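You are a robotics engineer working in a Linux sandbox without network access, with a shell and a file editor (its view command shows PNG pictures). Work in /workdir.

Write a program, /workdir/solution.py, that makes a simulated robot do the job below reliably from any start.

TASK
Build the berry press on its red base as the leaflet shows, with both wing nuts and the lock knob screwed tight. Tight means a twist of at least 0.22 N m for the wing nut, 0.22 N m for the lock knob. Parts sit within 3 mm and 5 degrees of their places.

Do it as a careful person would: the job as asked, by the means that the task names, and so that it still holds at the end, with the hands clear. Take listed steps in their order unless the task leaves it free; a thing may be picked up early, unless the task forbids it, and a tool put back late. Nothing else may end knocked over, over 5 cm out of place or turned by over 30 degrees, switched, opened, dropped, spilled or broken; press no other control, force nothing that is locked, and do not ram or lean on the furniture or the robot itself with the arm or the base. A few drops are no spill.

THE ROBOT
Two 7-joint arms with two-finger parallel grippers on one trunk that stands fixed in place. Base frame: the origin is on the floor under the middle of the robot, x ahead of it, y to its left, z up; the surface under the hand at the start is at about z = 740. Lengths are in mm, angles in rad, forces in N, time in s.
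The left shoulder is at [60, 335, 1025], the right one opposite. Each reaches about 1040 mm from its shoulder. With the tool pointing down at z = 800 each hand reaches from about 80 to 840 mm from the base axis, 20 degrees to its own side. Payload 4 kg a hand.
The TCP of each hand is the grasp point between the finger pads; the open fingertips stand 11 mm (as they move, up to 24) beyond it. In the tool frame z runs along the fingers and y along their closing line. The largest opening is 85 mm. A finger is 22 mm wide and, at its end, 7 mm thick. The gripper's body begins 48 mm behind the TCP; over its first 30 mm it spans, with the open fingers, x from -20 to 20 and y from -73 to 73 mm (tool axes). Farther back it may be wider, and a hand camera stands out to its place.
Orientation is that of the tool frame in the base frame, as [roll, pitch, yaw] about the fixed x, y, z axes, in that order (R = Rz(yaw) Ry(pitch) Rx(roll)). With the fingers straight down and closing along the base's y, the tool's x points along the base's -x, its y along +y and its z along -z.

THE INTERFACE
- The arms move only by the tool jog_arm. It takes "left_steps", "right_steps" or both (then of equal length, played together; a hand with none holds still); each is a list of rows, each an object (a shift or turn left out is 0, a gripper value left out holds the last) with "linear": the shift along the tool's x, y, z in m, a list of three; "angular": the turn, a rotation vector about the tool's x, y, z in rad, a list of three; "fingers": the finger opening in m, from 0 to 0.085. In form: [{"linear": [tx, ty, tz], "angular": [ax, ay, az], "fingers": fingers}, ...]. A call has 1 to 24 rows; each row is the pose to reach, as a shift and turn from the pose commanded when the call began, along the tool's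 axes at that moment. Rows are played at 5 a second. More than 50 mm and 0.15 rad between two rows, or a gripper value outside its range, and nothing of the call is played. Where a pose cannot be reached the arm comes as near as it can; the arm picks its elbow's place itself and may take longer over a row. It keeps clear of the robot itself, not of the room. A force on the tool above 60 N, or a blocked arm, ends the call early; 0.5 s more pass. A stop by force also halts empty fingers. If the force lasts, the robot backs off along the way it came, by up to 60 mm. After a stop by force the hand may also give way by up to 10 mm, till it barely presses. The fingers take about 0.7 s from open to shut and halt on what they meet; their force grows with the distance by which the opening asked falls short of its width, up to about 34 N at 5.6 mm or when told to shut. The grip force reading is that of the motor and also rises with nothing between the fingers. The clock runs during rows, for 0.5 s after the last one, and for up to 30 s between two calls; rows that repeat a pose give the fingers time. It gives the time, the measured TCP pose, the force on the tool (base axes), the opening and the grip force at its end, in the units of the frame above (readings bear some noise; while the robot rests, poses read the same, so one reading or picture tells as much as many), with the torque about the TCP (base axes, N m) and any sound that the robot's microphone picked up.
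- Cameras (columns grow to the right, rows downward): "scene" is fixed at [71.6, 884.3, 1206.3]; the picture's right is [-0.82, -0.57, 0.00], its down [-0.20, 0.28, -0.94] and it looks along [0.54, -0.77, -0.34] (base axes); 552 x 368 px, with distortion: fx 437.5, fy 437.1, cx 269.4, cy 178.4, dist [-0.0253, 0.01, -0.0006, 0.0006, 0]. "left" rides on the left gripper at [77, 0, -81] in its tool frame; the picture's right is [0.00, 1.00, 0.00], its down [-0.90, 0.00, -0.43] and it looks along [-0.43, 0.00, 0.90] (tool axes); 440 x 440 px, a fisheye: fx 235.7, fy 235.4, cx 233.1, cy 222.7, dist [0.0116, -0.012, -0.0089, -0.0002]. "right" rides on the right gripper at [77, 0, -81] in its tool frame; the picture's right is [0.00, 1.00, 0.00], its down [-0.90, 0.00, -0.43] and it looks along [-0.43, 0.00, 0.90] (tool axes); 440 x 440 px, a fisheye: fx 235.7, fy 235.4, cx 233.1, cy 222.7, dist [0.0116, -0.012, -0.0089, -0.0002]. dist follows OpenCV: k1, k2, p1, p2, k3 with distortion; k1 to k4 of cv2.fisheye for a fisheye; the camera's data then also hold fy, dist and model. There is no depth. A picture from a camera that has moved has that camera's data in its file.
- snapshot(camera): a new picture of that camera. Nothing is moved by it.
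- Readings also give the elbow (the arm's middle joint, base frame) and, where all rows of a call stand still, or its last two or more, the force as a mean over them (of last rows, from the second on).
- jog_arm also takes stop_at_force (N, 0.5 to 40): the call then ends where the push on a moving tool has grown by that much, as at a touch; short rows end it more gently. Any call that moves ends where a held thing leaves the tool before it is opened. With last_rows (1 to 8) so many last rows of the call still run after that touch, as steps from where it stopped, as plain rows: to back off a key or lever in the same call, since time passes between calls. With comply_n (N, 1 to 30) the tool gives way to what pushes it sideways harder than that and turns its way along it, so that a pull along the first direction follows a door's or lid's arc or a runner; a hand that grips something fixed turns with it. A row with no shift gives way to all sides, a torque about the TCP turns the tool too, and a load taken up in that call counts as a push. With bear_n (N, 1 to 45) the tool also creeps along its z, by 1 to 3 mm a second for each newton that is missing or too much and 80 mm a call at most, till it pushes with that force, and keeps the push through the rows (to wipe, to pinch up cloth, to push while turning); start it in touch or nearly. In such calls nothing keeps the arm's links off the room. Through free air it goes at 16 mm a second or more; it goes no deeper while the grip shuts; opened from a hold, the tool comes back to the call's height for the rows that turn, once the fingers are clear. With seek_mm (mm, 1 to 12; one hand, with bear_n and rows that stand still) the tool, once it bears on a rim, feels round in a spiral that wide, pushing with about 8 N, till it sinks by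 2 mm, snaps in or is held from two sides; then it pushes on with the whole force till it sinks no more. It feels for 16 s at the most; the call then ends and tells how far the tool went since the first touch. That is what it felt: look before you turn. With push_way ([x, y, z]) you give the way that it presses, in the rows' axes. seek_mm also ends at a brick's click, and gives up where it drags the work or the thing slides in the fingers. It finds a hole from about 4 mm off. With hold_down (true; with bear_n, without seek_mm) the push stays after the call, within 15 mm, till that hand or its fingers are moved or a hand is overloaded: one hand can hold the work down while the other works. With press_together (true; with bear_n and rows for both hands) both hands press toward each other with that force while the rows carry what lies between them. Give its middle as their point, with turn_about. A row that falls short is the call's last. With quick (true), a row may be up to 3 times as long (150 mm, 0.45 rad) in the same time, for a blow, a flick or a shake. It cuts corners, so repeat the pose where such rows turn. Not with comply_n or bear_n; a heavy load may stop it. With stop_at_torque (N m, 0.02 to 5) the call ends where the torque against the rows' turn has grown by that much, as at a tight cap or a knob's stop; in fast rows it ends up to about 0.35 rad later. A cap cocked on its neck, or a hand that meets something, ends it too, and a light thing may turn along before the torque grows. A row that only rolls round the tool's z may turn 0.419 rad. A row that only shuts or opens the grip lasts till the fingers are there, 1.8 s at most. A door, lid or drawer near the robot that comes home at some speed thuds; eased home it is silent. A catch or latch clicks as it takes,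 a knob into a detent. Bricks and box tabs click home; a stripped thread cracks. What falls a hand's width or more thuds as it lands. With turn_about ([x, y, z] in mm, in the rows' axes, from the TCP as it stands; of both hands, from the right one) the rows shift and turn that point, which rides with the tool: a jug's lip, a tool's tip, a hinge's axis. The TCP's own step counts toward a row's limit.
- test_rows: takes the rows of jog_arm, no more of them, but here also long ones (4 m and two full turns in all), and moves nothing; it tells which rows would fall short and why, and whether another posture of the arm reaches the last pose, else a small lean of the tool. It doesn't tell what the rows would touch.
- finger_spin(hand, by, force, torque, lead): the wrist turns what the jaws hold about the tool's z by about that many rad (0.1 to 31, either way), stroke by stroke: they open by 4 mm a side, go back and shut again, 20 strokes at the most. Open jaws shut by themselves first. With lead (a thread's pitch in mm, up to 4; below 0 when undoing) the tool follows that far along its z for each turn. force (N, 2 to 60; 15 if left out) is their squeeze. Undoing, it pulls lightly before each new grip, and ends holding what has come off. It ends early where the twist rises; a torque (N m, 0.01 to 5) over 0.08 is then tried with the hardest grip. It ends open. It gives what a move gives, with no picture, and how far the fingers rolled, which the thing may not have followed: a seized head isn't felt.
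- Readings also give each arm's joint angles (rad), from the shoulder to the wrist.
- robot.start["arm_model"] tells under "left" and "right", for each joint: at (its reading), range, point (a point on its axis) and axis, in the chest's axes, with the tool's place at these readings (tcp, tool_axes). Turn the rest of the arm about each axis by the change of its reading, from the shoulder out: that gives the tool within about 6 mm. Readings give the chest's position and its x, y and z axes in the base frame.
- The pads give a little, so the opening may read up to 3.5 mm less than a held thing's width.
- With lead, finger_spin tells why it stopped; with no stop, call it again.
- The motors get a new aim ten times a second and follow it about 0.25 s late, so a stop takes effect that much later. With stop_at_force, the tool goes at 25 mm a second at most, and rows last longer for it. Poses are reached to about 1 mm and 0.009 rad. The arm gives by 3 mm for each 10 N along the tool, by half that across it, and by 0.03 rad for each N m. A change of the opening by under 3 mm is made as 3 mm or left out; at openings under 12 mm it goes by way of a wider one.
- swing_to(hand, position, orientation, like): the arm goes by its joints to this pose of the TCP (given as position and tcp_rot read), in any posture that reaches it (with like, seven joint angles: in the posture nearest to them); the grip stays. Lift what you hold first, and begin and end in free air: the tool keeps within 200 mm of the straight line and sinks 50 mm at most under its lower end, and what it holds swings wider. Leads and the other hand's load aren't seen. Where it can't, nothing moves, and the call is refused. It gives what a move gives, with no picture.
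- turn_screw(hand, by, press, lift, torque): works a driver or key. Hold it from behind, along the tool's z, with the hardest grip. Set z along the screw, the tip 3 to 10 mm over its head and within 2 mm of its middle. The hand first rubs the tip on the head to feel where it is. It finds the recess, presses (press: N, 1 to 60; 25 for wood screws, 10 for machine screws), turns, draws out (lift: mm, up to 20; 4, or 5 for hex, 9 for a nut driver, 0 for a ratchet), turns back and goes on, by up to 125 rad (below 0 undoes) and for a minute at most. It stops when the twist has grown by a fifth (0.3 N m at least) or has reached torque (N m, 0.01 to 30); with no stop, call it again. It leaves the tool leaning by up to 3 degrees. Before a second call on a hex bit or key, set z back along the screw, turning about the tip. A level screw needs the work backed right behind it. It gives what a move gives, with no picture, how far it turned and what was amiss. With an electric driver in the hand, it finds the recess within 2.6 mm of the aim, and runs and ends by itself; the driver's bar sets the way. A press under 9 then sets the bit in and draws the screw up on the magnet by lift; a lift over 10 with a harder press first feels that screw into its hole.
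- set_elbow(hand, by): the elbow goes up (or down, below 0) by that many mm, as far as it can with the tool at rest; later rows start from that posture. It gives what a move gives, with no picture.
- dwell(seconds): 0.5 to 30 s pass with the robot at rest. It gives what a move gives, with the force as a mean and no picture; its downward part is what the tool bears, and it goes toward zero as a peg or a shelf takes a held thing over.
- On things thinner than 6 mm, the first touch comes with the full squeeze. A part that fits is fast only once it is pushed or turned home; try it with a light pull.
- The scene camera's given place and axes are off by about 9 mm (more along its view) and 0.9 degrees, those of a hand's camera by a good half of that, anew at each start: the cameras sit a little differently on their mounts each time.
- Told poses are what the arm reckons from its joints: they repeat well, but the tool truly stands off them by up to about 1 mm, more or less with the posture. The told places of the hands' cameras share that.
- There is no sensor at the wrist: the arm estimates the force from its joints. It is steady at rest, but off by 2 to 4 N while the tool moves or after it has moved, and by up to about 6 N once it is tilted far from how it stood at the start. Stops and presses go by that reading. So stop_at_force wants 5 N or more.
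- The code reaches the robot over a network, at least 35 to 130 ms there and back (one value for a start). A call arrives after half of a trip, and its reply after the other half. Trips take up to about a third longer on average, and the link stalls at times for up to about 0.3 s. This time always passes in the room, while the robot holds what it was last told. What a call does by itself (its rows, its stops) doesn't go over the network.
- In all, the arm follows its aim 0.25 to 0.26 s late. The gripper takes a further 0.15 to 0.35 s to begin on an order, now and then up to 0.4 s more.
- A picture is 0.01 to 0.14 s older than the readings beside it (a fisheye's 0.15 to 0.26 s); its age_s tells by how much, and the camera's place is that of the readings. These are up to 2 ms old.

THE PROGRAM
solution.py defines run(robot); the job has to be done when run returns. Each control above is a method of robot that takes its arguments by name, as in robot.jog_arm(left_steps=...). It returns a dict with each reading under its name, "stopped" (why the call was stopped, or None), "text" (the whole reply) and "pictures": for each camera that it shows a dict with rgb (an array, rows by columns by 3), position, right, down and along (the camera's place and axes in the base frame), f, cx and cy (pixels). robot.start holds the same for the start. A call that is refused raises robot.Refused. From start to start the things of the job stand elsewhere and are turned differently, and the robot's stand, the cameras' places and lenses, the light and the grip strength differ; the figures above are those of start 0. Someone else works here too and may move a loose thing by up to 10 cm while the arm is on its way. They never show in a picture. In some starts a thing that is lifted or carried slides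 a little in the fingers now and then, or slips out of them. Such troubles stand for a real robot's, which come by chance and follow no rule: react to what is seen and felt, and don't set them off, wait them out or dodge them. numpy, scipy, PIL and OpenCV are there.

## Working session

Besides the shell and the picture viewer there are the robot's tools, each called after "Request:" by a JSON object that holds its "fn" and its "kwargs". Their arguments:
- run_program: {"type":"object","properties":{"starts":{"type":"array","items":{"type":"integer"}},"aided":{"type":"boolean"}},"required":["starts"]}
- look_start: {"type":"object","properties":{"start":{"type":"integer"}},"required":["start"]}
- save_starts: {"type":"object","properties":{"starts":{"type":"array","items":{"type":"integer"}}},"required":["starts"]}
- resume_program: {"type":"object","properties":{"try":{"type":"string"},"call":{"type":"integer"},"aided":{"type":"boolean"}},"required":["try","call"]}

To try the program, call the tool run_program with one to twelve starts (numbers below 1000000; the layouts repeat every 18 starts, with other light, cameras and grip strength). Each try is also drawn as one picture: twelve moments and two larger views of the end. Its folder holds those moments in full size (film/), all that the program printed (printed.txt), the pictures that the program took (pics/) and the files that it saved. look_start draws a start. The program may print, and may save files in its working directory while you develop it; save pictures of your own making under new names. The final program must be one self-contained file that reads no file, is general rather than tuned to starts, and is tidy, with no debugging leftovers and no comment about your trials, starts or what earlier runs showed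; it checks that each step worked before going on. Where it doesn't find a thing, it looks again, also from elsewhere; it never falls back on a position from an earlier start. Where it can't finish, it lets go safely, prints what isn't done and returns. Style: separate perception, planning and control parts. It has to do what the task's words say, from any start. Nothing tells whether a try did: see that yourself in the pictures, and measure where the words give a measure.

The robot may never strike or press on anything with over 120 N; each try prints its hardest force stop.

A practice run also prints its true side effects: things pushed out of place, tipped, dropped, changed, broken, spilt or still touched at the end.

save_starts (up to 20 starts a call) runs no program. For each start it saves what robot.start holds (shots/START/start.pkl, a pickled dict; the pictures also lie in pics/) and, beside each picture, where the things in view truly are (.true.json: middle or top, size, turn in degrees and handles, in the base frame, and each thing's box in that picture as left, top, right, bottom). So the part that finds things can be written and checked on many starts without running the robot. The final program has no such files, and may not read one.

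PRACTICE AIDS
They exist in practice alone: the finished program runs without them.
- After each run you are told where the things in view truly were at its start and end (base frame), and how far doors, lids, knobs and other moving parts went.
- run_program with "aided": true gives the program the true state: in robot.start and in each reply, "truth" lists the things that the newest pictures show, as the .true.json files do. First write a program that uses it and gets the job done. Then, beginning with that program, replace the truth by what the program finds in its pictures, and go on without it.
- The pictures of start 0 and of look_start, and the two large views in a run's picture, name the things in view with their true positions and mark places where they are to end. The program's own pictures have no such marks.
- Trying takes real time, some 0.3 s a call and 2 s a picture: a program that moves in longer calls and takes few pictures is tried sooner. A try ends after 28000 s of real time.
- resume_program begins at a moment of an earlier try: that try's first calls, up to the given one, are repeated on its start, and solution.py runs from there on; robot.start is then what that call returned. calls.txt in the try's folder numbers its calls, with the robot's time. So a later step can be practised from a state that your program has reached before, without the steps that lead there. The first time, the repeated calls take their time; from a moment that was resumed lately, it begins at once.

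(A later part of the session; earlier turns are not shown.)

```bash
cd /workdir; cat src/a_geometry.py src/b_models.py
```

```text
import functools
import itertools

import cv2
import numpy as np
from scipy import ndimage
from scipy.spatial import ConvexHull
from scipy.spatial.transform import Rotation, Slerp

# ======================================================================================
# Geometry: poses are 4x4 matrices in mm, shapes are unions of convex solids
# ======================================================================================

X, Y, Z = np.eye(3)


def unit(v):
    v = np.asarray(v, float)
    return v / (np.linalg.norm(v, axis=-1, keepdims=True) + 1e-12)


def norm(v):
    return np.linalg.norm(v, axis=-1)


def heading(angle):
    return np.array([np.cos(angle), np.sin(angle), 0.0])


def pose(at=(0, 0, 0), turn=(0, 0, 0)):
    """Pose from a place and a rotation vector or matrix."""
    T = np.eye(4)
    T[:3, :3] = turn if np.ndim(turn) == 2 else Rotation.from_rotvec(turn).as_matrix()
    T[:3, 3] = at
    return T


def aimed(at, z, x):
    """Pose with the given z axis and its x axis as near to `x` as can be."""
    z = unit(z)
    x = unit(x - z * np.dot(x, z))
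    return pose(at, np.column_stack([x, np.cross(z, x), z]))


def inverse(T):
    return pose(-T[:3, 3] @ T[:3, :3], T[:3, :3].T)


def carry(T, points):
    """Points taken to the outer frame by a pose, or by each of a stack of poses."""
    return np.asarray(points) @ T[..., :3, :3].swapaxes(-1, -2) + (T[:3, 3] if T.ndim == 2 else T[..., None, :3, 3])


def shifted(T, by):
    T = T.copy()
    T[..., :3, 3] += by
    return T


def backed(T, by):
    """A tool pose drawn back along its fingers."""
    return shifted(T, -by * T[..., :3, 2])


def turned(T, turn, about):
    """T turned by a rotation vector about a point, both in the outer frame."""
    R = Rotation.from_rotvec(turn).as_matrix()
    return pose(about + R @ (T[:3, 3] - about), R @ T[:3, :3])


def turn_between(A, B):
    """Rotation vector, in the outer frame, that takes A's axes to B's."""
    return Rotation.from_matrix(B[:3, :3] @ A[:3, :3].T).as_rotvec()


def blend(A, B, share):
    return shifted(turned(A, share * turn_between(A, B), A[:3, 3]), share * (B[:3, 3] - A[:3, 3]))


def stepped(poses, step, turn):
    """Poses along a path after its first one, evenly spread at most `step` mm and `turn` rad apart."""
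    poses = np.array(poses)
    places, turns = poses[:, :3, 3], Rotation.from_matrix(poses[:, :3, :3])
    legs = np.maximum(norm(np.diff(places, axis=0)) / step, (turns[1:] * turns[:-1].inv()).magnitude() / turn)
    spent = np.r_[0, np.cumsum(legs + 1e-6)]
    at = np.linspace(0, spent[-1], int(spent[-1]) + 2)[1:]
    path = np.tile(np.eye(4), (len(at), 1, 1))
    path[:, :3, :3] = Slerp(spent, turns)(at).as_matrix()
    path[:, :3, 3] = np.column_stack([np.interp(at, spent, axis) for axis in places.T])
    return path


def ramp(value, zero, one):
    return np.clip((value - zero) / (one - zero), 0, 1)


def circle(radius, z, count, phase=0.0):
    a = phase + np.arange(count) * 2 * np.pi / count
    return np.column_stack([radius * np.cos(a), radius * np.sin(a), np.full(count, float(z))])


class Shape:
    """Convex solids (corner lists) with the lines that show in a picture.

    marks: rows of point, tangent.  rounds: rows of point, axis, radius, for the outline of a
    rod.  balls: rows of middle, radius.
    """

    def __init__(self, solids=(), marks=(), rounds=(), balls=()):
        self.solids = [np.asarray(s, float) for s in solids]
        self.marks = np.reshape(marks, (-1, 6))
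        self.rounds = np.reshape(rounds, (-1, 7))
        self.balls = np.reshape(balls, (-1, 4))
        self._planes = None
        self._skin = None

    def __add__(self, other):
        return Shape(self.solids + other.solids, np.vstack([self.marks, other.marks]),
                     np.vstack([self.rounds, other.rounds]), np.vstack([self.balls, other.balls]))

    def moved(self, T):
        R, m, r, b = T[:3, :3], self.marks, self.rounds, self.balls
        return Shape([carry(T, s) for s in self.solids],
                     np.hstack([carry(T, m[:, :3]), m[:, 3:] @ R.T]),
                     np.hstack([carry(T, r[:, :3]), r[:, 3:6] @ R.T, r[:, 6:]]),
                     np.hstack([carry(T, b[:, :3]), b[:, 3:]]))

    def repeated(self, count):
        """Copies spread evenly round the z axis."""
        return sum((self.moved(pose(turn=Z * 2 * np.pi * k / count)) for k in range(count)), Shape())

    def plain(self):
        return Shape(self.solids)

    @property
    def planes(self):
        """All face planes, and where each solid's planes begin."""
        if self._planes is None:
            faces = [np.unique(ConvexHull(s).equations.round(4), axis=0) for s in self.solids]
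            starts = np.cumsum([0] + [len(f) for f in faces[:-1]])
            self._planes = np.vstack(faces).astype(np.float32), starts
        return self._planes

    def gap(self, points, radii, cap):
        """Free room round balls (never too large, at most `cap`), below 0 where they cut into the shape."""
        gaps = np.full(len(points), float(cap))
        radii = np.broadcast_to(radii, len(points))
        planes, starts = self.planes
        reach = radii.max() + cap
        low, high = points.min(0) - reach, points.max(0) + reach
        for solid, faces in zip(self.solids, np.split(planes, starts[1:])):
            first, last = solid.min(0), solid.max(0)
            if (first < high).all() and (last > low).all():
                outside = np.maximum(np.maximum(first - points, points - last), 0)
                boxed = np.sqrt(np.einsum('ij,ij->i', outside, outside))
                near = np.nonzero(boxed < radii + cap)[0]
                height = (faces[:, :3] @ points[near].T + faces[:, 3:]).max(0)
                height = np.where(boxed[near] > 0, np.maximum(height, boxed[near]), height)
                gaps[near] = np.minimum(gaps[near], height - radii[near])
        return gaps

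    def hides(self, points, eye, shrink=0.35):
        """Which points cannot be seen from the eye."""
        planes, starts = self.planes
        here = planes[:, :3] @ points.astype(np.float32).T + planes[:, 3:] + shrink
        there = (planes[:, :3] @ eye + planes[:, 3] + shrink).astype(np.float32)[:, None]
        cross = here / (here - there + np.float32(1e-9))
        enter = np.where(here > 0, np.where(there > 0, 2, cross), 0)
        leave = np.where((here <= 0) & (there > 0), cross, 1)
        return (np.maximum.reduceat(enter, starts) < np.minimum.reduceat(leave, starts)).any(0)

    def outline(self, eye):
        """Points and tangents of all lines as seen from the eye, hidden ones too."""
        points, tangents = [self.marks[:, :3]], [self.marks[:, 3:]]
        at, axis, radius = self.rounds[:, :3], self.rounds[:, 3:6], self.rounds[:, 6:]
        to_eye = eye - at - axis * ((eye - at) * axis).sum(1, keepdims=True)
        cos = np.minimum(radius / (norm(to_eye)[:, None] + 1e-9), 1)
        for side in (1, -1):
            out = unit(to_eye) * cos + side * np.cross(axis, unit(to_eye)) * np.sqrt(1 - cos ** 2)
            points.append(at + radius * out)
            tangents.append(axis)
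        for ball in self.balls:
            F = aimed(ball[:3], eye - ball[:3], unit([1, 0.3, 0.01]))
            cos = ball[3] / norm(eye - ball[:3])
            rim = circle(ball[3] * np.sqrt(1 - cos ** 2), ball[3] * cos, 12)
            points.append(carry(F, rim))
            tangents.append(unit(np.cross(Z, rim)) @ F[:3, :3].T)
        return np.vstack(points), np.vstack(tangents)


def lines(corners, step=5.0, closed=False):
    """Marks along a run of straight edges."""
    corners = np.asarray(corners, float)
    ends = np.roll(corners, -1, 0) if closed else corners[1:]
    marks = []
    for a, b in zip(corners, ends):
        count = max(1, int(norm(b - a) / step + 0.37))
        marks += [np.r_[a + (b - a) * (k + 0.5) / count, unit(b - a)] for k in range(count)]
    return Shape(marks=marks)


def ring(radius, z, step=5.0):
    rim = circle(radius, z, max(8, int(2 * np.pi * radius / step)))
    return Shape(marks=np.hstack([rim, unit(np.cross(Z, rim))]))


def loft(bottom, top, step=5.0):
    """Convex solid between two polygons with as many corners, all its edges marked."""
    shape = Shape([np.vstack([bottom, top])]) + lines(bottom, step, True) + lines(top, step, True)
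    return sum((lines(pair, step) for pair in zip(bottom, top)), shape)


def oblong(x0, x1, y0, y1, z):
    return np.array([[x0, y0, z], [x1, y0, z], [x1, y1, z], [x0, y1, z]], float)


def box(x0, x1, y0, y1, z0, z1, step=5.0):
    return loft(oblong(x0, x1, y0, y1, z0), oblong(x0, x1, y0, y1, z1), step)


def drum(radius, z0, z1, step=5.0, sides=12):
    """Upright cylinder with its rims and outline."""
    count = max(1, int((z1 - z0) / step + 0.37))
    rounds = [[0, 0, z0 + (z1 - z0) * (k + 0.5) / count, 0, 0, 1, radius] for k in range(count)]
    solid = np.vstack([circle(radius, z0, sides), circle(radius, z1, sides)])
    return Shape([solid], rounds=rounds) + ring(radius, z0, step) + ring(radius, z1, step)


def tube(inner, outer, z0, z1, sides=16):
    """Solids of an upright tube, without marks."""
    inner = inner / np.cos(np.pi / sides)
    wall = np.vstack([circle(r, z, sides)[:2] for r in (inner, outer) for z in (z0, z1)])
    return Shape([wall]).repeated(sides)


def ball(radius, at):
    solid = np.vstack([circle(radius * np.cos(a), radius * np.sin(a), 6, a) for a in (-1.1, -0.35, 0.35, 1.1)])
    return Shape([solid + at], balls=[np.r_[at, radius]])


# ======================================================================================
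# Models: the parts of the press, the things around it and the gripper (mm)
# ======================================================================================

TABLE_Z = 740.0
TABLE_HALF = np.array([350.0, 609.0])
SLOT_RADIUS, SLOT_TOP, FLOOR = 57.0, 63.0, 40.0
POST_X, POST_SHOULDER, POST_TOP = 106.0, 190.0, 218.0
HALF_TURN = pose(turn=Z * np.pi)


class Kind:
    """A sort of thing: its shape, its colour at the `core` points, how it can lie on the table
    (`rests`) or on other things (`leans`), and the poses of itself that look the same (`twins`; `round` about z)."""

    def __init__(self, name, shape, tint, core, rests=((0, 0, 0),), leans=(), twins=(), round=False):
        self.name, self.shape, self.tint, self.round = name, shape, tint, round
        self.core = np.reshape(core, (-1, 3)).astype(float)
        self.corners = np.vstack(shape.solids)
        self.low, self.high = self.corners.min(0), self.corners.max(0)
        self.middle = (self.low + self.high) / 2
        self.radius = norm(self.corners - self.middle).max()
        self.skin = np.vstack([self.corners, shape.marks[:, :3], shape.outline(np.array([1e4, 0, 0]))[0]])
        self.twins = [np.eye(4)] + list(twins)
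        self.rests = [self.laid(pose(turn=turn)) for turn in rests]
        self.leans = [shifted(self.laid(pose(turn=turn) @ self.rests[0]), Z * up) for turn, up in leans]

    def laid(self, T):
        """The pose T with the thing's middle over the origin and its lowest point at z = 0."""
        middle = carry(T, self.middle)
        return shifted(T, [-middle[0], -middle[1], -carry(T, self.corners)[:, 2].min()])


def lattice(xs, ys, zs):
    return np.stack(np.meshgrid(xs, ys, zs), -1).reshape(-1, 3)


def along_x(shape, z):
    return shape.moved(pose([0, 0, z], Y * np.pi / 2))


def base_kind():
    tan = np.tan(np.pi / 8)
    side = [[[r, s * r * tan, z] for r, s in ((47.4, -1), (47.4, 1), (67.2, 1), (67.2, -1))] for z in (FLOOR, SLOT_TOP)]
    slot = (Shape([np.vstack(side)]) + lines(side[1][:2]) + lines(side[1][2:])
            + lines(oblong(50.7, 63.2, -18.3, 18.3, SLOT_TOP), 5, True))
    tray = drum(87, 33, FLOOR, sides=24).plain() + tube(82.7, 87, FLOOR, 52) + ring(82.7, 52, 8) + ring(87, 52, 8)
    post = drum(8, 50, POST_SHOULDER, 8) + drum(3.6, POST_SHOULDER, POST_TOP, 3)
    post = post.moved(pose([POST_X, 0, 0])) + box(84, 122, -14, 14, 30, 50).plain()
    leg = Shape([np.vstack([circle(10.5, 0, 8) + 97 * X, oblong(57, 79, -10, 10, 33)])]).moved(pose(turn=Z * np.pi / 4))
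    lip = np.array([[-16, -84, 38], [-9, -109, 37], [9, -109, 37], [16, -84, 38]], float)
    spout = Shape([np.vstack([lip, lip - 6 * Z])]) + lines(lip)
    core = np.vstack([circle(65, 60, 8), lattice([-118, -94, 94, 118], [-9, 9], [45]), lattice([-5, 5], [-104, -96], [35])])
    shape = slot.repeated(8) + tray + post.repeated(2) + leg.repeated(4) + spout
    return Kind('base', shape, 'red', core)


def stave_kind():
    body = [oblong(-6, 6, -18, 18, z) for z in (-53.5, 53.5)]
    ends = [oblong(-4, 4, -16, 16, z) for z in (-57.5, 57.5)]
    shape = Shape([np.vstack(body + ends)]) + lines(ends[0], 5, True) + lines(ends[1], 5, True)
    shape = sum((lines(pair) for pair in zip(*body)), shape + lines(body[0], 7, True) + lines(body[1], 7, True))
    over = pose(turn=X * np.pi)
    leans = [(Y * 0.13, 0), (Y * 0.27, 0), (Y * 0.43, 0), (X * 0.4, 0), (X * 0.9, 0),
             (Y * 0, 12), (Y * 0.15, 12), (Y * 0, 23), (Y * 0, 32)]
    return Kind('stave', shape, 'oak', lattice([0], [-11, 11], np.linspace(-48, 48, 6)),
                rests=[Y * np.pi / 2, X * np.pi / 2, (0, 0, 0)], leans=leans, twins=[HALF_TURN, over, over @ HALF_TURN])


def hoop_kind():
    shape = (tube(54.5, 71.5, 19, 23, 24) + tube(69, 72.3, 0, 19, 24)
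             + ring(54.5, 23) + ring(71.5, 23) + ring(72.3, 0, 10))
    return Kind('hoop', shape, 'steel', circle(63, 22, 12), round=True)


def sleeve_kind():
    wall = drum(46.5, 0, 125)
    shape = tube(43, 46.5, 0, 125, 24) + Shape(marks=wall.marks, rounds=wall.rounds) + ring(43, 125) + ring(43, 0)
    return Kind('sleeve', shape, None, np.vstack([circle(44.7, z, 6) for z in (5, 120)]), rests=[(0, 0, 0), Y * np.pi / 2], round=True)


def plunger_kind():
    stem = drum(15.3, 15, 125)
    shape = drum(41.7, 0, 15, sides=24) + Shape(stem.solids, rounds=stem.rounds) + drum(16, 125, 128, 3)
    return Kind('plunger', shape, 'steel', circle(7, 128, 4), rests=[(0, 0, 0), Y * 1.8], round=True)


def crossbar_kind():
    holes = ring(4.3, 31, 2).moved(pose([POST_X, 0, 0])).repeated(2)
    spindle = (drum(7, 0, 16) + drum(14, 31, 37, 3) + drum(7, 37, 66) + drum(11, 66, 70, 3)
               + box(-5, 5, -5, 5, 70, 85) + drum(3, 85, 99, 3))
    core = lattice([-90, -65, -40, 40, 65, 90, -117, 117], [-7, 7], [25])
    return Kind('crossbar', box(-121, 121, -15, 15, 16, 31, 7) + holes + spindle, 'red', core,
                rests=[(0, 0, 0), X * np.pi / 2], twins=[HALF_TURN],
                leans=[(X * 0, 10), (X * 0.25, 6), (X * 0.6, 0), (Y * 0.13, 0)])


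def nut_kind():
    outline = [(8.6, 3.4), (18.5, 8.1), (21.8, 20.7), (16.8, 24.5), (8.4, 13)]
    faces = [[[x, y, z] for x, z in outline] for y in (-1.7, 1.7)]
    wing = Shape([np.vstack(faces)]) + lines(faces[0], 2.5) + lines(faces[1], 2.5)
    shape = drum(9.2, 0, 13, 2.5, 16) + ring(4.5, 0, 2.5) + ring(4.5, 13, 2.5) + wing.repeated(2)
    core = [[x * s, 0, z] for x, z in ((5, 3), (6, 9), (13, 10), (16, 14), (17, 19)) for s in (-1, 1)]
    return Kind('wing nut', shape, 'brass', core, rests=[X * np.pi / 2, (0, 0, 0), X * np.pi], twins=[HALF_TURN])


def handle_kind():
    rod = along_x(drum(3.8, 11.5, 50), 9.25)
    arm = Shape(rod.solids, rounds=rod.rounds) + ball(9, [58, 0, 9.25])
    hole = lines(oblong(-5.2, 5.2, -5.2, 5.2, 0), 3, True) + lines(oblong(-5.2, 5.2, -5.2, 5.2, 18.5), 3, True)
    core = np.vstack([lattice([-8, 8], [-8, 8], [12]), lattice([-61, -55, 55, 61], [-3, 3], [9.25])])
    over = pose([0, 0, 18.5], X * np.pi)
    return Kind('handle', box(-11.5, 11.5, -11.5, 11.5, 0, 18.5, 4) + hole + arm.repeated(2), 'black', core,
                rests=[(0, 0, 0), X * np.pi / 2], twins=[HALF_TURN, over, over @ HALF_TURN])


def knob_kind():
    dome = Shape([np.vstack([circle(14.4, 24.1, 12), circle(7, 27.5, 12)])])
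    core = np.vstack([circle(10, 20, 6), [[0, 0, 20], [0, 0, 5]]])
    return Kind('lock knob', drum(7.7, 0, 13.8, 3) + drum(14.4, 13.8, 24.1, 3) + dome, 'black', core,
                rests=[(0, 0, 0), X * np.pi, Y * 1.12], round=True)


def rack_kind():
    socket = box(-12.5, 12.5, -24.4, 24.4, 9.6, 31.6).plain()
    socket += lines(oblong(-12.5, 12.5, -24.4, 24.4, 31.6), 9, True) + lines(oblong(-7.3, 7.3, -19.3, 19.3, 31.6), 9, True)
    sockets = (socket.moved(pose(at)) for at in lattice([-63, -21, 21, 63], [-34, 34], [0]))
    return Kind('rack', sum(sockets, box(-81.5, 81.5, -62, 62, 0, 9.6, 12)), None,
                lattice([-70, 0, 70], [-50, 0, 50], [5]), twins=[HALF_TURN])


def rest_kind():
    shape = box(-81, 81, -24, 24, 0, 5) + box(59, 81, -24, 24, 5, 25).repeated(2)
    return Kind('rest', shape, None, lattice([-70, -25, 25, 70], [-18, 18], [3]), twins=[HALF_TURN])


def leaflet_kind():
    sheet = pose([0, 0, 19], Y * 0.59)
    edges = lines([[0, -210, 150], [0, -210, 0], [0, 210, 0], [0, 210, 150]], 15).moved(sheet)
    stand = np.vstack([oblong(0, 170, -210, 210, 0), carry(sheet, lattice([0], [-210, 210], [0, 297]))])
    return Kind('leaflet', Shape([stand]) + edges, 'steel', carry(sheet, lattice([0], [-200, -105, 0, 105, 200], [8, 95])))


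def table_kind():
    x, y = TABLE_HALF
    strips = lines([[-x, 560, 0], [x, 560, 0]], 15).repeated(2)
    return Kind('table', box(-x, x, -y, y, -30, 0).plain() + lines(oblong(-x, x, -y, y, 0), 15, True) + strips, None, [0, 0, -9])


BASE, STAVE, HOOP, SLEEVE, PLUNGER = base_kind(), stave_kind(), hoop_kind(), sleeve_kind(), plunger_kind()
CROSSBAR, NUT, HANDLE, KNOB = crossbar_kind(), nut_kind(), handle_kind(), knob_kind()
RACK, REST, LEAFLET, TABLE = rack_kind(), rest_kind(), leaflet_kind(), table_kind()
STOCK = {BASE: 1, HOOP: 1, CROSSBAR: 1, SLEEVE: 1, PLUNGER: 1, RACK: 1, HANDLE: 1, KNOB: 1, NUT: 2, STAVE: 8, REST: 1}


def fingertip(width):
    """How far the fingertips stand beyond the TCP at this opening."""
    return np.sqrt(57.5 ** 2 - (37 - (85.4 - width) / 2) ** 2) - 33


def finger_links(width):
    """One finger's links as (y, z) end points with their half widths in x."""
    y, tip = width / 2, fingertip(width)
    elbow = np.interp(width, [0, 36, 56, 85], [55, 60, 62, 62]), np.interp(width, [0, 36, 56, 85], [-62, -72, -77, -87])
    return [((y + 13, tip - 42), (y + 26, tip - 50), 14), ((y + 26, tip - 52), elbow, 14),
            ((13, -77), (y + 7.5, tip - 44.5), 19.5), (elbow, (31, -84), 14)]


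@functools.lru_cache(maxsize=None)
def gripper_shape(width):
    """The part of the gripper that can hide things from a camera, in the tool frame."""
    y, tip = width / 2, fingertip(width)
    solids = [lattice([-11, 11], [y, y + 7], [tip - 37.5, tip]), lattice([-8, 8], [y + 6, y + 13.5], [tip - 45, tip - 6])]
    for a, b, half in finger_links(width):
        solids.append(np.array([[x, end[0] + dy, end[1] + dz] for x in (-half, half) for end in (a, b)
                                for dy, dz, _ in circle(6.5, 0, 6)]))
    palm = np.vstack([oblong(-15, 15, -23, 23, -48), oblong(-22, 22, -42, 42, -80), oblong(-38, 38, -42, 42, -105)])
    return Shape(solids).repeated(2) + Shape([palm]) + drum(45, -330, -105).plain()
```

```bash
cd /workdir; sed -n 1,310p src/c_perception.py
```

```text
# ======================================================================================
# Perception: cameras, edge fits of the models, and the search for things on the table
# ======================================================================================

CAMERA = pose([77, 0, -81], np.array([[0, -0.90266, -0.43035], [1, 0, 0], [0, -0.43035, 0.90266]]))
TABLE_COLOUR = np.array([180.0, 150.0, 110.0])
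TO_CHANNELS = np.array([[1, 1, 1], [3, -3, 0], [0, 3, -3]], np.float32).T / 3
# Outline of the open gripper as its own camera sees it: ends of straight pieces, tool frame.
GRIPPER_OUTLINE = np.reshape([
    8.98, -48.67, 9.74, 8.61, -44.75, 9.78, 3.08, -43.3, 12.18, -9.84, -43.47, 12.43,
    -13.01, -43.48, 6.42, -12.99, -43.43, -23.51, 9.33, -44.89, 3.1, 9.29, -44.91, -0.3,
    5.07, -57.07, -3.06, 5.46, -56.9, -22.69, 5.55, -66.94, -32.54, 5.6, -62.05, -30.77,
    10.42, -74.77, -42.83, 10.76, -72.39, -58.59, 10.6, -71.14, -34.5, 10.65, -69.44, -34.16,
    15.65, -39.83, -55.76, 15.79, -31.72, -65.22, -13.4, -62.26, -44.49, -13.51, -59.91, -63.26,
    6.24, -22.41, -53.11, 6.42, -20.51, -51.61, 6.26, -19.08, -50.66, 6.1, -16.32, -49.43,
    8.55, -13.67, -48.18, 8.63, -7.7, -48.24, 8.64, -4.81, -49.1, 8.74, -0.34, -50.33], (-1, 2, 3))
OUTLINE_BIAS = pose([0.85, 0, 0], Y * -0.0015)


def told_pose(picture):
    u, _, vt = np.linalg.svd(np.column_stack([picture['right'], picture['down'], picture['along']]))
    return pose(picture['position'], u @ vt)


def tint_of(name, channels):
    """How well (0..1) colours, given as brightness, red - green and green - blue, suit a tint."""
    light = channels[..., 0]
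    red, yellow = channels[..., 1] / (light + 12), channels[..., 2] / (light + 12)
    if name == 'red':
        return ramp(red - 1.5 * yellow, 0.0, 0.3)
    if name == 'oak':
        return ramp(red, 0.08, 0.16) * ramp(yellow - 0.4 * red, 0, 0.05) * ramp(yellow - red, 0.3, 0.2)
    if name == 'brass':
        return ramp(yellow, 0.42, 0.6)
    if name == 'black':
        return ramp(light, 115, 80) * ramp(np.maximum(red, yellow), 0.2, 0.1)
    return ramp(light, 60, 90) * ramp(np.maximum(red, yellow), 0.21, 0.13)


class View:
    """A picture with its camera's pose and the grippers that may stand in the way."""

    def __init__(self, picture, camera, grippers=()):
        self.camera, self.eye, self.grippers = camera, camera[:3, 3], grippers
        self.focal = np.array([picture['f'], picture['fy']])
        self.centre = np.array([picture['cx'], picture['cy']])
        self.dist, self.fisheye = np.array(picture['dist'], float), picture['model'] == 'fisheye'
        self.rgb = picture['rgb']
        self.gain = np.ones(3)

    @property
    def channels(self):
        return cv2.transform(self.rgb.astype(np.float32), (TO_CHANNELS.T * self.gain).astype(np.float32))

    def project(self, points):
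        p = (points - self.eye) @ self.camera[:3, :3]
        k = self.dist
        if self.fisheye:
            off = np.hypot(p[..., 0], p[..., 1]) + 1e-9
            angle = np.arctan2(off, p[..., 2])
            a2 = np.minimum(angle, 1.2) ** 2
            scale = angle * (1 + a2 * (k[0] + a2 * (k[1] + a2 * (k[2] + a2 * k[3])))) / off
        else:
            depth = np.maximum(p[..., 2], 1e-3)
            r2 = np.minimum((p[..., 0] ** 2 + p[..., 1] ** 2) / depth ** 2, 2)
            scale = (1 + r2 * (k[0] + r2 * k[1])) / depth
        return p[..., :2] * scale[..., None] * self.focal + self.centre

    def in_frame(self, pixels):
        u, v = pixels[..., 0], pixels[..., 1]
        inside = (u > 3) & (v > 3) & (u < self.rgb.shape[1] - 4) & (v < self.rgb.shape[0] - 4)
        return inside & (np.hypot(u - self.centre[0], v - self.centre[1]) < 236) if self.fisheye else inside

    def sees(self, points, others=()):
        """Which points are in the picture and hidden by no gripper and none of the other things."""
        seen = self.in_frame(self.project(points))
        for width, T in self.grippers:
            if seen.any():
                back = inverse(T)
                seen[seen] = ~gripper_shape(width).hides(carry(back, points[seen]), carry(back, self.eye), -0.7)
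        for other in others:
            seen[seen] = ~other.hides(points[seen], self.eye)
        return seen

    @staticmethod
    def sample(image, pixels, how=cv2.INTER_LINEAR):
        flat = pixels.astype(np.float32).reshape(len(pixels), -1, 2)
        return cv2.remap(image, flat, None, how).reshape(pixels.shape[:-1] + image.shape[2:])

    def colours(self, pixels, how=cv2.INTER_LINEAR):
        return (self.sample(self.rgb, pixels, how) * self.gain).astype(np.float32) @ TO_CHANNELS

    def balance(self, table):
        """Scale the colours so that the bare table top looks the same in every picture."""
        top = carry(table, lattice(np.arange(-330, 331, 15), np.arange(-540, 541, 15), [0]))
        top = top[norm(top - self.eye) < 600]
        top = top[self.sees(top)]
        if len(top) > 30:
            rgb = self.sample(self.rgb, self.project(top)).astype(float) + 1
            warm = rgb[(rgb[:, 0] > 1.15 * rgb[:, 2]) & (rgb[:, 1] > 0.7 * rgb[:, 0])]
            if len(warm) > 20:
                self.gain = TABLE_COLOUR / np.median(warm[warm[:, 1] >= np.percentile(warm[:, 1], 30)], axis=0)

    def edges_near(self, points, tangents, reach):
        """Edges across the given lines: the lines' normals, and offsets (px) and weights of edges."""
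        pixels = self.project(points)
        along = unit(self.project(points + 0.05 * tangents) - pixels)
        normal = along[:, ::-1] * [1, -1]
        steps = np.arange(-reach - 1.5, reach + 1.51, 0.5)
        spots = pixels[:, None, None] + normal[:, None, None] * steps[:, None, None] \
            + along[:, None, None] * np.array([-1.2, 0, 1.2])[:, None]
        profile = self.colours(spots, cv2.INTER_CUBIC).mean(2)
        slope = norm(profile[:, 3:] - profile[:, :-3]) / np.sqrt((profile[:, 3:, 0] + profile[:, :-3, 0] + 30) / 110)
        before, here, after = slope[:, :-2], slope[:, 1:-1], slope[:, 2:]
        peak = (here >= before) & (here > after)
        offset = steps[2:-3] + 0.25 + 0.25 * peak * (before - after) / np.minimum(before - 2 * here + after, -1e-6)
        return normal, offset, peak * here ** 2 / (here ** 2 + 64)

    def slopes(self, points, normal):
        """How far (px) each point moves along its normal for each mm that it is shifted."""
        pixels = self.project(points)
        return np.column_stack([((self.project(points + 0.01 * axis) - pixels) * normal).sum(1) for axis in (X, Y, Z)]) * 100


def settle_on_edges(jacobian, offsets, weights, width, prior, pull):
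    """The step that lays lines on the edges near them, and the certainty of that step."""
    step = np.zeros(len(prior))
    for _ in range(6):
        near = weights * np.exp(-0.5 * ((offsets - (jacobian @ step)[:, None]) / width) ** 2)
        found = near.sum(1)
        target = (near * offsets).sum(1) / (found + 1e-9)
        weighted = jacobian.T * (found / (found + 0.15) / width ** 2)
        certainty = weighted @ jacobian + prior
        step = np.linalg.solve(certainty, weighted @ target + prior @ pull)
    return step, certainty


def calibrate_mount(pictures):
    """The camera's pose on its hand, from the outline of the open gripper in its pictures."""
    grey = np.sort([p['rgb'].mean(2, dtype=np.float32) for p in pictures], axis=0)[len(pictures) // 2:].mean(0)
    picture = dict(pictures[0], rgb=np.dstack([grey] * 3))
    pieces = np.vstack([GRIPPER_OUTLINE, GRIPPER_OUTLINE * [1, -1, 1]])
    run = pieces[:, 1] - pieces[:, 0]
    points = np.vstack([pieces[:, 0] + share * run for share in (0.1, 0.5, 0.9)])
    tangents = np.tile(unit(run), (3, 1))

    def view(error):
        return View(picture, CAMERA @ pose(error[:3], error[3:] / 300))

    error, random = np.zeros(6), np.random.RandomState(0)
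    normal = view(error).edges_near(points, tangents, 1)[0]
    slope = np.dstack([cv2.Sobel(cv2.GaussianBlur(grey, (0, 0), 1.3), cv2.CV_32F, *d) for d in ((1, 0), (0, 1))])
    for spread in (1, 0.4, 0.15):
        tries = error + random.randn(1200, 6) * [5, 5, 5, 3, 3, 3] * spread
        found = View.sample(slope, np.array([view(e).project(points) for e in tries]))
        error = tries[np.sqrt(abs((found * normal).sum(2))).sum(1).argmax()]
    for width in (2, 1.5, 1, 0.7, 0.6):
        pixels = view(error).project(points)
        normal, offsets, weights = view(error).edges_near(points, tangents, np.ceil(3 * width))
        weights[(pixels[:, 1] > 434) | (norm(pixels - view(error).centre) > 244)] = 0
        jacobian = np.column_stack([((view(error + 1e-3 * e).project(points) - pixels) * normal).sum(1) * 1e3
                                    for e in np.eye(6)])
        error = error + settle_on_edges(jacobian, offsets, weights, width, np.eye(6) / 25, -error)[0]
    return view(error).camera @ OUTLINE_BIAS


def camera_pose(picture, tool, mount):
    """The camera's pose; both told orientations are rounded, so their mean is used."""
    return pose(tool[:3, 3], blend(tool, told_pose(picture) @ inverse(CAMERA), 0.5)[:3, :3]) @ mount


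class Thing:
    """A thing of some kind at a pose, with the evidence for it."""

    def __init__(self, kind, T):
        self.kind, self.pose = kind, T
        self.support = self.colour = self.shown = 0.0
        self.views = []

    @property
    def middle(self):
        return carry(self.pose, self.kind.middle)

    @property
    def score(self):
        return self.support * (0.3 + 0.7 * self.colour) * min(1, 0.6 + self.shown)

    def hides(self, points, eye):
        hidden = np.zeros(len(points), bool)
        ray = points - eye
        share = np.clip(ray @ (self.middle - eye) / (ray ** 2).sum(1), 0, 1)
        near = norm(eye + share[:, None] * ray - self.middle) < self.kind.radius
        if near.any():
            back = inverse(self.pose)
            hidden[near] = self.kind.shape.hides(carry(back, points[near]), carry(back, eye))
        return hidden

    def gap(self, points, radii=0.0, cap=1.0):
        """Free room between balls and the thing, at most `cap`."""
        gaps = np.full(len(points), float(cap))
        radii = np.broadcast_to(radii, len(points))
        away = points - self.middle
        near = np.nonzero(np.einsum('ij,ij->i', away, away) < (self.kind.radius + radii + cap) ** 2)[0]
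        if len(near):
            gaps[near] = self.kind.shape.gap(carry(inverse(self.pose), points[near]), radii[near], cap)
        return gaps

    def lines_in(self, view, others):
        """The thing's lines that the view shows, in the thing's frame."""
        eye = carry(inverse(self.pose), view.eye)
        points, tangents = self.kind.shape.outline(eye)
        keep = (norm(np.cross(tangents, unit(points - eye))) > 0.25) & ~self.kind.shape.hides(points, eye)
        whole = keep.sum()
        keep[keep] = view.sees(carry(self.pose, points[keep]), others)
        return points[keep], tangents[keep], keep.sum() / max(whole, 1)

    def fit(self, views, spread, others=(), widths=(2.5, 1.5, 1, 0.7), axes=np.eye(3)):
        """Lay the model on the edges in the views. `spread`: how far the pose may be off,
        in mm along and rad about the axes."""
        first, middle = self.pose, self.middle
        both = np.kron(np.eye(2), axes)
        prior = both @ np.diag(1 / np.square(spread)) @ both.T
        for turn, width in enumerate(widths):
            if turn in (0, len(widths) - 2):
                shown = [(view, *self.lines_in(view, others)[:2]) for view in views]
            rows = []
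            for view, points, tangents in shown:
                if len(points) > 2:
                    points = carry(self.pose, points)
                    normal, *edges = view.edges_near(points, tangents @ self.pose[:3, :3].T, np.ceil(3 * width))
                    slopes = view.slopes(points, normal)
                    rows.append((np.hstack([slopes, np.cross(points - self.middle, slopes)]), *edges))
            if not rows:
                break
            pull = np.r_[middle - self.middle, turn_between(self.pose, first)]
            step, certainty = settle_on_edges(*(np.vstack(part) for part in zip(*rows)), width, prior, pull)
            self.pose = shifted(turned(self.pose, step[3:], self.middle), step[:3])
            self.doubt = np.sqrt(np.diag(np.linalg.inv(certainty)))
        return self.judge(views, others)

    def judge(self, views, others=()):
        """Measure how much of the model lies on edges, and how well the colour suits."""
        support, colour, self.shown = [], [], 0.0
        for view in views:
            points, tangents, share = self.lines_in(view, others)
            if len(points) < 3:
                continue
            self.shown += share / len(views)
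            _, offsets, weights = view.edges_near(carry(self.pose, points), tangents @ self.pose[:3, :3].T, 2)
            support.append((weights * np.exp(-0.5 * (offsets / 0.8) ** 2)).max(1))
            core = carry(self.pose, self.kind.core)
            core = core[view.sees(core, others)]
            if len(core) and self.kind.tint:
                colour.append(tint_of(self.kind.tint, view.colours(view.project(core))))
        self.support = np.concatenate(support).mean() if support else 0.0
        self.colour = np.concatenate(colour).mean() if colour else float(self.kind.tint is None)
        return self


class Flat:
    """A view cast on the table top, in cells of a window: colours, edge directions, their weight,
    and the height up to which known things cover each cell."""

    def __init__(self, view, window, cell, low, high, table, known):
        self.eye, self.low, self.cell = carry(inverse(window), view.eye) / cell, low, cell
        x, y = np.meshgrid(np.arange(low[0], high[0]), np.arange(low[1], high[1]))
        points = carry(window, np.dstack([x, y, 0 * x]) * cell)
        blurred = cv2.GaussianBlur(view.channels, (0, 0), max(0.4 * view.focal[0] / self.eye[2], 0.4))
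        self.colours = view.sample(blurred, view.project(points))
        coarse = points[::4, ::4]
        seen = view.sees(coarse.reshape(-1, 3)).reshape(coarse.shape[:2])
        seen = ndimage.binary_erosion(seen).repeat(4, 0).repeat(4, 1)[:len(x), :len(x.T)]
        self.weight = (seen * (self.eye[2] * cell / norm(points - view.eye)) ** 3).astype(np.float32)
        dx, dy = (cv2.Sobel(self.colours, cv2.CV_32F, *d, scale=1 / 8) for d in ((1, 0), (0, 1)))
        xx, yy, xy = (dx * dx).sum(2), (dy * dy).sum(2), (dx * dy).sum(2)
        on_table = (abs(carry(inverse(table.pose), points)[..., :2]) < TABLE_HALF).all(2)
        strength = (0.4 + 0.6 * on_table.astype(np.float32)) / (xx + yy + 0.15 * (self.colours[..., 0] + 15))
        self.cover = np.zeros(x.shape, np.float32)
        solids = []
        for thing in [table, *known]:
            T = inverse(window) @ thing.pose
            spots, tangents, _ = thing.lines_in(view, ())
            cv2.polylines(strength, self.cast(carry(T, spots[:, None] + tangents[:, None] * [[-5], [5]])), False, 0, 2)
            solids += [carry(T, solid) for solid in thing.kind.shape.solids]
        for solid in sorted(solids, key=lambda solid: solid[:, 2].max()):
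            cv2.fillConvexPoly(self.cover, cv2.convexHull(self.cast(solid)), solid[:, 2].max())
        self.edges = np.dstack([(xx - yy) * strength, 2 * xy * strength])

    def cast(self, points):
        points = points / self.cell
        scale = self.eye[2] / np.maximum(self.eye[2] - points[..., 2:], 0.2 * self.eye[2])
        return np.round(self.eye[:2] + (points[..., :2] - self.eye[:2]) * scale - self.low).astype(np.int32)

    def tint(self, name):
        """How well each cell suits a tint; oak is told by being deeper in colour than the wood around it."""
        suits = tint_of(name, self.colours)
        if name == 'oak':
            depth = (self.colours[..., 1] + self.colours[..., 2]) / (self.colours[..., 0] + 12)
            around = cv2.blur(np.dstack([depth * suits, suits]) * self.weight[..., None], (int(90 / self.cell),) * 2)
            suits = suits * ramp(depth - around[..., 0] / (around[..., 1] + 1e-6), -0.01, 0.06)
        return suits[..., None]

    def lifted(self, image, height, size):
        """The weighted image, and its weight, as it lies on a level plane at this height."""
        weight = (self.weight * (self.cover < height + 4))[..., None]
        scale = self.eye[2] / max(self.eye[2] - height / self.cell, 1)
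        origin = self.eye[:2] - (size // 2 + self.eye[:2]) * scale - self.low
        return cv2.warpAffine(np.dstack([image * weight, weight]), np.c_[np.eye(2) * scale, origin], tuple(size),
```

```bash
cd /workdir; sed -n 310,600p src/c_perception.py
```

```text
        return cv2.warpAffine(np.dstack([image * weight, weight]), np.c_[np.eye(2) * scale, origin], tuple(size),
                              flags=cv2.INTER_LINEAR | cv2.WARP_INVERSE_MAP)


class Evidence:
    """Edges and colours from several views, laid together on level planes over a window."""

    def __init__(self, views, window, half, cell, table, known=(), border=130):
        self.window, self.cell = window, cell
        self.reach, self.border = np.round(np.array(half) / cell).astype(int), int(border / cell)
        self.flats, self.layers = [], {}
        edge = self.reach + self.border
        for view in views:
            eye = carry(inverse(window), view.eye) / cell
            low = np.maximum(np.minimum(-edge, -1.5 * edge - 0.5 * eye[:2]), eye[:2] - 2 * eye[2])
            high = np.minimum(np.maximum(edge, 1.5 * edge - 0.5 * eye[:2]), eye[:2] + 2 * eye[2])
            if (high - low).min() > 10:
                self.flats.append(Flat(view, window, cell, low, high, table, known))

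    def gather(self, images, height):
        """The mean of the views' images at a height over the table, and how well that is seen."""
        size = 2 * (self.reach + self.border) + 1
        total = sum(flat.lifted(image, height, size) for flat, image in zip(self.flats, images))
        return cv2.split(total / (total[..., -1:] + 0.1))

    def edges(self, height):
        height = 3 * round(height / 3)
        if height not in self.layers:
            self.layers[height] = self.gather([flat.edges for flat in self.flats], height)
        return self.layers[height]

    def add(self, total, layer, offset, share):
        x, y = round(offset[0] / self.cell) + self.border, round(offset[1] / self.cell) + self.border
        cv2.scaleAdd(layer[y:y + total.shape[0], x:x + total.shape[1]], share, total, total)

    def search(self, kind, rests, count):
        """The best guesses for a thing of this kind that lies in one of the given ways."""
        if not self.flats:
            return []
        tints = kind.tint and [flat.tint(kind.tint) - 0.4 for flat in self.flats]
        tint_at = functools.lru_cache(None)(lambda height: self.gather(tints, height)[0])
        guesses = []
        for rest in rests:
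            points, angles = top_lines(kind, rest)
            core = carry(rest, kind.core)
            best = np.full(tuple(2 * self.reach[::-1] + 1), -1, np.float32)
            best_yaw = np.zeros_like(best)
            for yaw in yaws_of(kind, rest, 1.6 * self.cell):
                spin, score = pose(turn=Z * yaw), np.zeros_like(best)
                for k, (point, angle) in enumerate(zip(carry(spin, points).tolist(), angles + 2 * yaw)):
                    cos, sin, shown = self.edges(point[2])
                    self.add(score, cos, point, np.cos(angle) / len(points))
                    self.add(score, sin, point, np.sin(angle) / len(points))
                    if k % 3 == 0:
                        self.add(score, shown, point, -0.6 / len(points))
                for point in carry(spin, core).tolist() if tints else ():
                    self.add(score, tint_at(6 * round(point[2] / 6 + 0.4)), point, 0.6 / len(core))
                best_yaw[score > best] = yaw
                np.maximum(best, score, best)
            rows, columns = np.nonzero(best == cv2.dilate(best, np.ones((int(16 / self.cell) | 1,) * 2)))
            for rank, k in enumerate(np.argsort(-best[rows, columns])[:count]):
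                at = (np.array([columns[k], rows[k]]) - self.reach) * self.cell
                T = self.window @ pose([*at, 0], Z * best_yaw[rows[k], columns[k]]) @ rest
                guesses.append((best[rows[k], columns[k]] + 0.2 * (rank == 0 and any(rest is r for r in kind.rests)), T))
        return [T for _, T in sorted(guesses, key=lambda guess: -guess[0])]


def top_lines(kind, rest, most=56):
    """Level lines of a lying thing that show from above: points and doubled angles of their normals."""
    shape = kind.shape.moved(rest)
    points, tangents = shape.outline(np.array([1.0, 2.0, 3000.0]))
    shown = np.mean([~shape.hides(points, eye) for eye in circle(150, 400, 6, 0.3)], axis=0)
    keep = np.nonzero((shown > 0.7) & (abs(tangents[:, 2]) < 0.6))[0]
    keep = np.random.RandomState(0).permutation(keep)[:most]
    return points[keep], 2 * np.arctan2(tangents[keep, 1], tangents[keep, 0]) + np.pi


def yaws_of(kind, rest, step):
    """The turns on the table that look different, `step` mm apart at the thing's far end."""
    if kind.round and abs(rest[2, 2]) > 0.99:
        return [0.0]
    twice = any(np.allclose(HALF_TURN @ rest, rest @ twin, atol=0.1) for twin in kind.twins)
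    span = np.pi if twice else 2 * np.pi
    far = min(norm(carry(rest, kind.corners)[:, :2]).max(), 90)
    return np.linspace(0, span, int(span * far / step) + 1, endpoint=False)


LEVEL = np.array([5, 5, 0.3, 0.005, 0.005, 0.1])
FLAT = np.array([5, 5, 0.002, 1e-5, 1e-5, 0.1])
LOOSE = np.array([5, 5, 6, 0.2, 0.2, 0.1])


def nearest_views(views, point, most=5):
    """The nearest views that have the point in their frame."""
    views = [view for view in views if view.in_frame(view.project(point))]
    return sorted(views, key=lambda view: norm(view.eye - point))[:most]


def clashes(thing, others):
    """Whether the thing would stand inside the table or one of the others."""
    skin = carry(thing.pose, thing.kind.skin)
    if skin[:, 2].min() < TABLE_Z - 5:
        return True
    for other in others:
        if norm(other.middle - thing.middle) < other.kind.radius + thing.kind.radius:
            inner = (other.gap(np.vstack([skin, carry(thing.pose, thing.kind.core)])) < -3).sum()
            inner += (thing.gap(carry(other.pose, np.vstack([other.kind.skin, other.kind.core]))) < -3).sum()
            if inner > 3 or norm(other.middle - thing.middle) < 10 and other.kind is thing.kind:
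                return True
    return False


def best_fit(kind, T, views, others, widths=(2.5, 1.5, 1, 0.7)):
    """Fit a guess, level as it is unless it clearly fits better when let loose."""
    thing = Thing(kind, T)
    views = nearest_views(views, thing.middle)
    thing.fit(views, LEVEL, others, widths)
    if kind.leans and len(views) > 1 and thing.score > 0.2:
        loose = Thing(kind, T).fit(views, LOOSE, others, widths[:1] + widths)
        if loose.score > thing.score + 0.02:
            thing = loose
    if kind is BASE and thing.score > 0.3:
        turns = [Thing(kind, thing.pose @ pose(turn=Z * k * np.pi / 4)).judge(views, others) for k in range(8)]
        thing = max(turns, key=lambda t: t.score).fit(views, LEVEL, others, widths[1:])
    thing.views = views
    return thing


def shake(thing, others, rounds):
    """Try to better a doubtful fit from disturbed poses."""
    random = np.random.RandomState(1)
    for _ in range(rounds):
        T = shifted(turned(thing.pose, random.randn(3) * 0.12, thing.middle), random.randn(3) * 4)
        other = Thing(thing.kind, T).fit(thing.views, LOOSE, others)
        if other.score > thing.score + 0.005 and not clashes(other, others):
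            other.views, thing = thing.views, other
    return thing


def plausible(kind, T, table, others):
    """Whether a guess has its weight over the table and is not for the most part inside another thing."""
    core = carry(T, kind.core)
    on_table = (abs(carry(inverse(table.pose), core.mean(0))[:2]) < TABLE_HALF).all()
    return on_table and not any((other.gap(core) < 0).mean() > 0.3 for other in others)


def find_things(views, window, half, cell, wanted, table, known):
    """Search a window of the table for so many things of each kind as `wanted` says."""
    found = []
    for least, leaning in ((0.56, False), (0.52, True), (0.42, True)):
        missing = {kind: count - sum(t.kind is kind for t in found) for kind, count in wanted.items()}
        if not any(missing.values()):
            break
        evidence = Evidence(views, window, half, cell, table, known + found)
        fits = []
        for kind, count in missing.items():
            if count:
                guesses = evidence.search(kind, kind.rests + leaning * kind.leans, count + 3)
                guesses = [T for T in guesses if plausible(kind, T, table, known + found)]
                fits += [best_fit(kind, T, views, known + found) for T in guesses[:count + 1 + len(kind.rests) + 4 * leaning]]
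        for thing in sorted(fits, key=lambda t: -t.score):
            if missing[thing.kind] and thing.shown > 0.1 and plausible(thing.kind, thing.pose, table, known + found):
                if leaning and thing.kind.leans and 0.35 < thing.score < 0.62 and len(thing.views) > 1:
                    thing = shake(thing, known + found, 6)
                if thing.score > least and not clashes(thing, known + found):
                    found.append(thing)
                    missing[thing.kind] -= 1
    return found


def find_leaflet(views, table):
    evidence = Evidence(views, table.pose, TABLE_HALF - [100, 250], 5.0, table, border=270)
    fits = [Thing(LEAFLET, T).fit(views, LEVEL * [4, 4, 9, 4, 4, 1], widths=(6, 4, 3, 2, 1))
            for T in evidence.search(LEAFLET, LEAFLET.rests, 5)]
    return max(fits, key=lambda thing: thing.score)


def guess_table(pictures):
    """The table's rough pose, from where the pictures show light wood and the red strips at its ends."""
    cell = 8.0
    x, y = np.meshgrid(np.arange(-500, 1500, cell), np.arange(-1500, 1500, cell))
    plane = np.dstack([x, y, 0 * x + TABLE_Z])
    votes = 0
    for picture in pictures:
        view = View(picture, told_pose(picture))
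        hue, depth, light = cv2.split(cv2.cvtColor(cv2.GaussianBlur(view.rgb, (0, 0), 0.8), cv2.COLOR_RGB2HSV))
        warm = (hue > 11) & (hue < 28) & (depth > 43) & (light > 40)
        masks = np.dstack([warm & (light > 0.72 * np.percentile(light[warm], 92)),
                           ((hue < 7) | (hue > 167)) & (depth > 63), light > 0]) & (light > 45)[..., None]
        if view.fisheye:
            masks[290:] = False
        ahead = (plane - view.eye) @ view.camera[:3, 2:3] > 0
        votes = votes + view.sample(masks.astype(np.float32), view.project(plane)) * ahead
    wood, red, seen = cv2.split(votes)
    wood, red = (2 * wood - seen + red) / np.maximum(seen, 1), red / np.maximum(seen, 1)
    around = np.dstack(np.meshgrid(*[np.arange(-800, 801, cell)] * 2))

    def best_place(yaw):
        deep, wide = abs(around @ heading(yaw)[:2]), abs(around @ heading(yaw + np.pi / 2)[:2])
        top = (deep < 350) & (wide < 600)
        strips = top & (wide > 555)
        expected = 1.0 * (top & ~strips) - 0.7 * ((deep < 290) & (wide < 495)) - ((deep < 410) & (wide < 660) & ~top)
        score = sum(cv2.filter2D(image, -1, kernel.astype(np.float32), borderType=cv2.BORDER_CONSTANT)
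                    for image, kernel in ((wood, expected), (red, 4 * strips)))
        return score.max(), yaw, plane.reshape(-1, 3)[score.argmax()].tolist()

    yaw = max(map(best_place, np.radians(np.arange(-88, 90, 4))))[1]
    _, yaw, at = max(map(best_place, yaw + np.radians(np.arange(-3, 3.1, 0.5))))
    return Thing(TABLE, pose(at, Z * yaw))


CLOSE_WIDTHS = (4, 2.5, 1.5, 1, 0.7)


def laid_level(thing):
    """The pose nearest to the thing's own in which it rests on the bare table, and how far off that is (mm)."""
    kind, best = thing.kind, (thing.pose, np.inf)
    for rest, twin in itertools.product(kind.rests, kind.twins):
        up = thing.pose[:3, :3] @ (rest @ twin)[2, :3]
        T = turned(thing.pose, unit(np.cross(up, Z)) * np.arccos(np.clip(up[2], -1, 1)), thing.middle)
        T = shifted(T, Z * (TABLE_Z - carry(T, kind.corners)[:, 2].min()))
        best = min(best, (T, norm(carry(T, kind.corners) - carry(thing.pose, kind.corners)).max()), key=lambda pair: pair[1])
    return best


def settle(thing, others):
    """Lay a thing level, unless it shows clearly that it leans on something."""
    T, off = laid_level(thing)
    if off < 2.5 or not thing.kind.leans:
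        thing.pose = T if thing.kind is not LEAFLET else thing.pose
    elif off < 12 and thing.views:
        level = Thing(thing.kind, T).fit(thing.views, FLAT, others)
        propped = any(other.gap(carry(thing.pose, thing.kind.skin), 0, 3).min() < 3 for other in others)
        if level.score > thing.judge(thing.views, others).score - (0.01 if propped else 0.08) and not clashes(level, others):
            thing.pose = laid_level(level)[0]


def refit(thing, views, others):
    """A fresh fit of a thing in closer views; it keeps its tilt and height if it lies level."""
    fresh = Thing(thing.kind, thing.pose).fit(views, FLAT, others, CLOSE_WIDTHS)
    fresh.views = views + thing.views[:3]
    if laid_level(thing)[1] > 0.5:
        both = Thing(thing.kind, thing.pose).fit(fresh.views, LOOSE, others, CLOSE_WIDTHS).judge(views, others)
        if both.score > fresh.score - 0.03:
            both.views, fresh = fresh.views, both
    return fresh


def most_likely(kind, T, views, others, steady, loose, guesses, axes=np.eye(3)):
    """Fit a thing that ought to be at T, give or take `steady`; another pose has to fit clearly better."""
    best = Thing(kind, T).fit(views, steady, others, CLOSE_WIDTHS[2:], axes)
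    needed = best.support + 0.08
    for guess in [T, *guesses]:
        if best.support < 0.72:
            other = Thing(kind, guess).fit(views, loose, others, CLOSE_WIDTHS, axes)
            if other.support > needed and other.shown > 0.3:
                best, needed = other, other.support + 0.02
    best.views = views
    return best


def fit_in_hand(kind, T, tool, pinch, view, others, doubt):
    """Fit a held thing that was last known at T; it may have slid, or swung about the pinched spot.
    The knob's tilt does not show from above, and its weight has no lever."""
    steady = doubt * np.array([1, 0.6, 1, 0.008, 0.008, 0.008])
    loose = np.array([3, 0.6, 3, 0.03, 0.1, 0.03]) * np.repeat([1, 0.05 if kind is KNOB else 1], 3)
    swings = (0,) if kind is KNOB else (0, 0.15, -0.15, 0.35, -0.35, 0.6, -0.6)
    guesses = [shifted(turned(T, swing * tool[:3, 1], pinch), -Z * slide) for swing in swings for slide in (0, 6)]
    return most_likely(kind, T, [view], others, steady, loose, guesses[1:], tool[:3, :3])


def fit_on_seat(kind, T, views, others):
    """Fit a part that ought to sit at T, but may have stuck higher up or aslant."""
    middle, spin = carry(T, kind.middle), 0.25 if kind is NUT else 0.02
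    guesses = [shifted(T, Z * up) for up in (4, 8, 13, 19)]
    guesses += [shifted(turned(T, 0.12 * axis, middle), Z * 0.1 * kind.radius) for axis in (T[:3, 0], -T[:3, 0], T[:3, 1], -T[:3, 1])]
    return most_likely(kind, T, views, others, [1, 1, 0.8, 0.008, 0.008, spin], [3, 3, 4, 0.08, 0.08, spin + 0.1], guesses)


def misfit(kind, T, wanted):
    """How far a thing at T is from the wanted pose, as a share of what still counts as the same place."""
    turn = turn_between(wanted, T) * [1, 1, not (kind.round or kind is NUT)]
    return max(norm(carry(T, kind.middle) - carry(wanted, kind.middle)) / 3, norm(turn) / 0.07)
```

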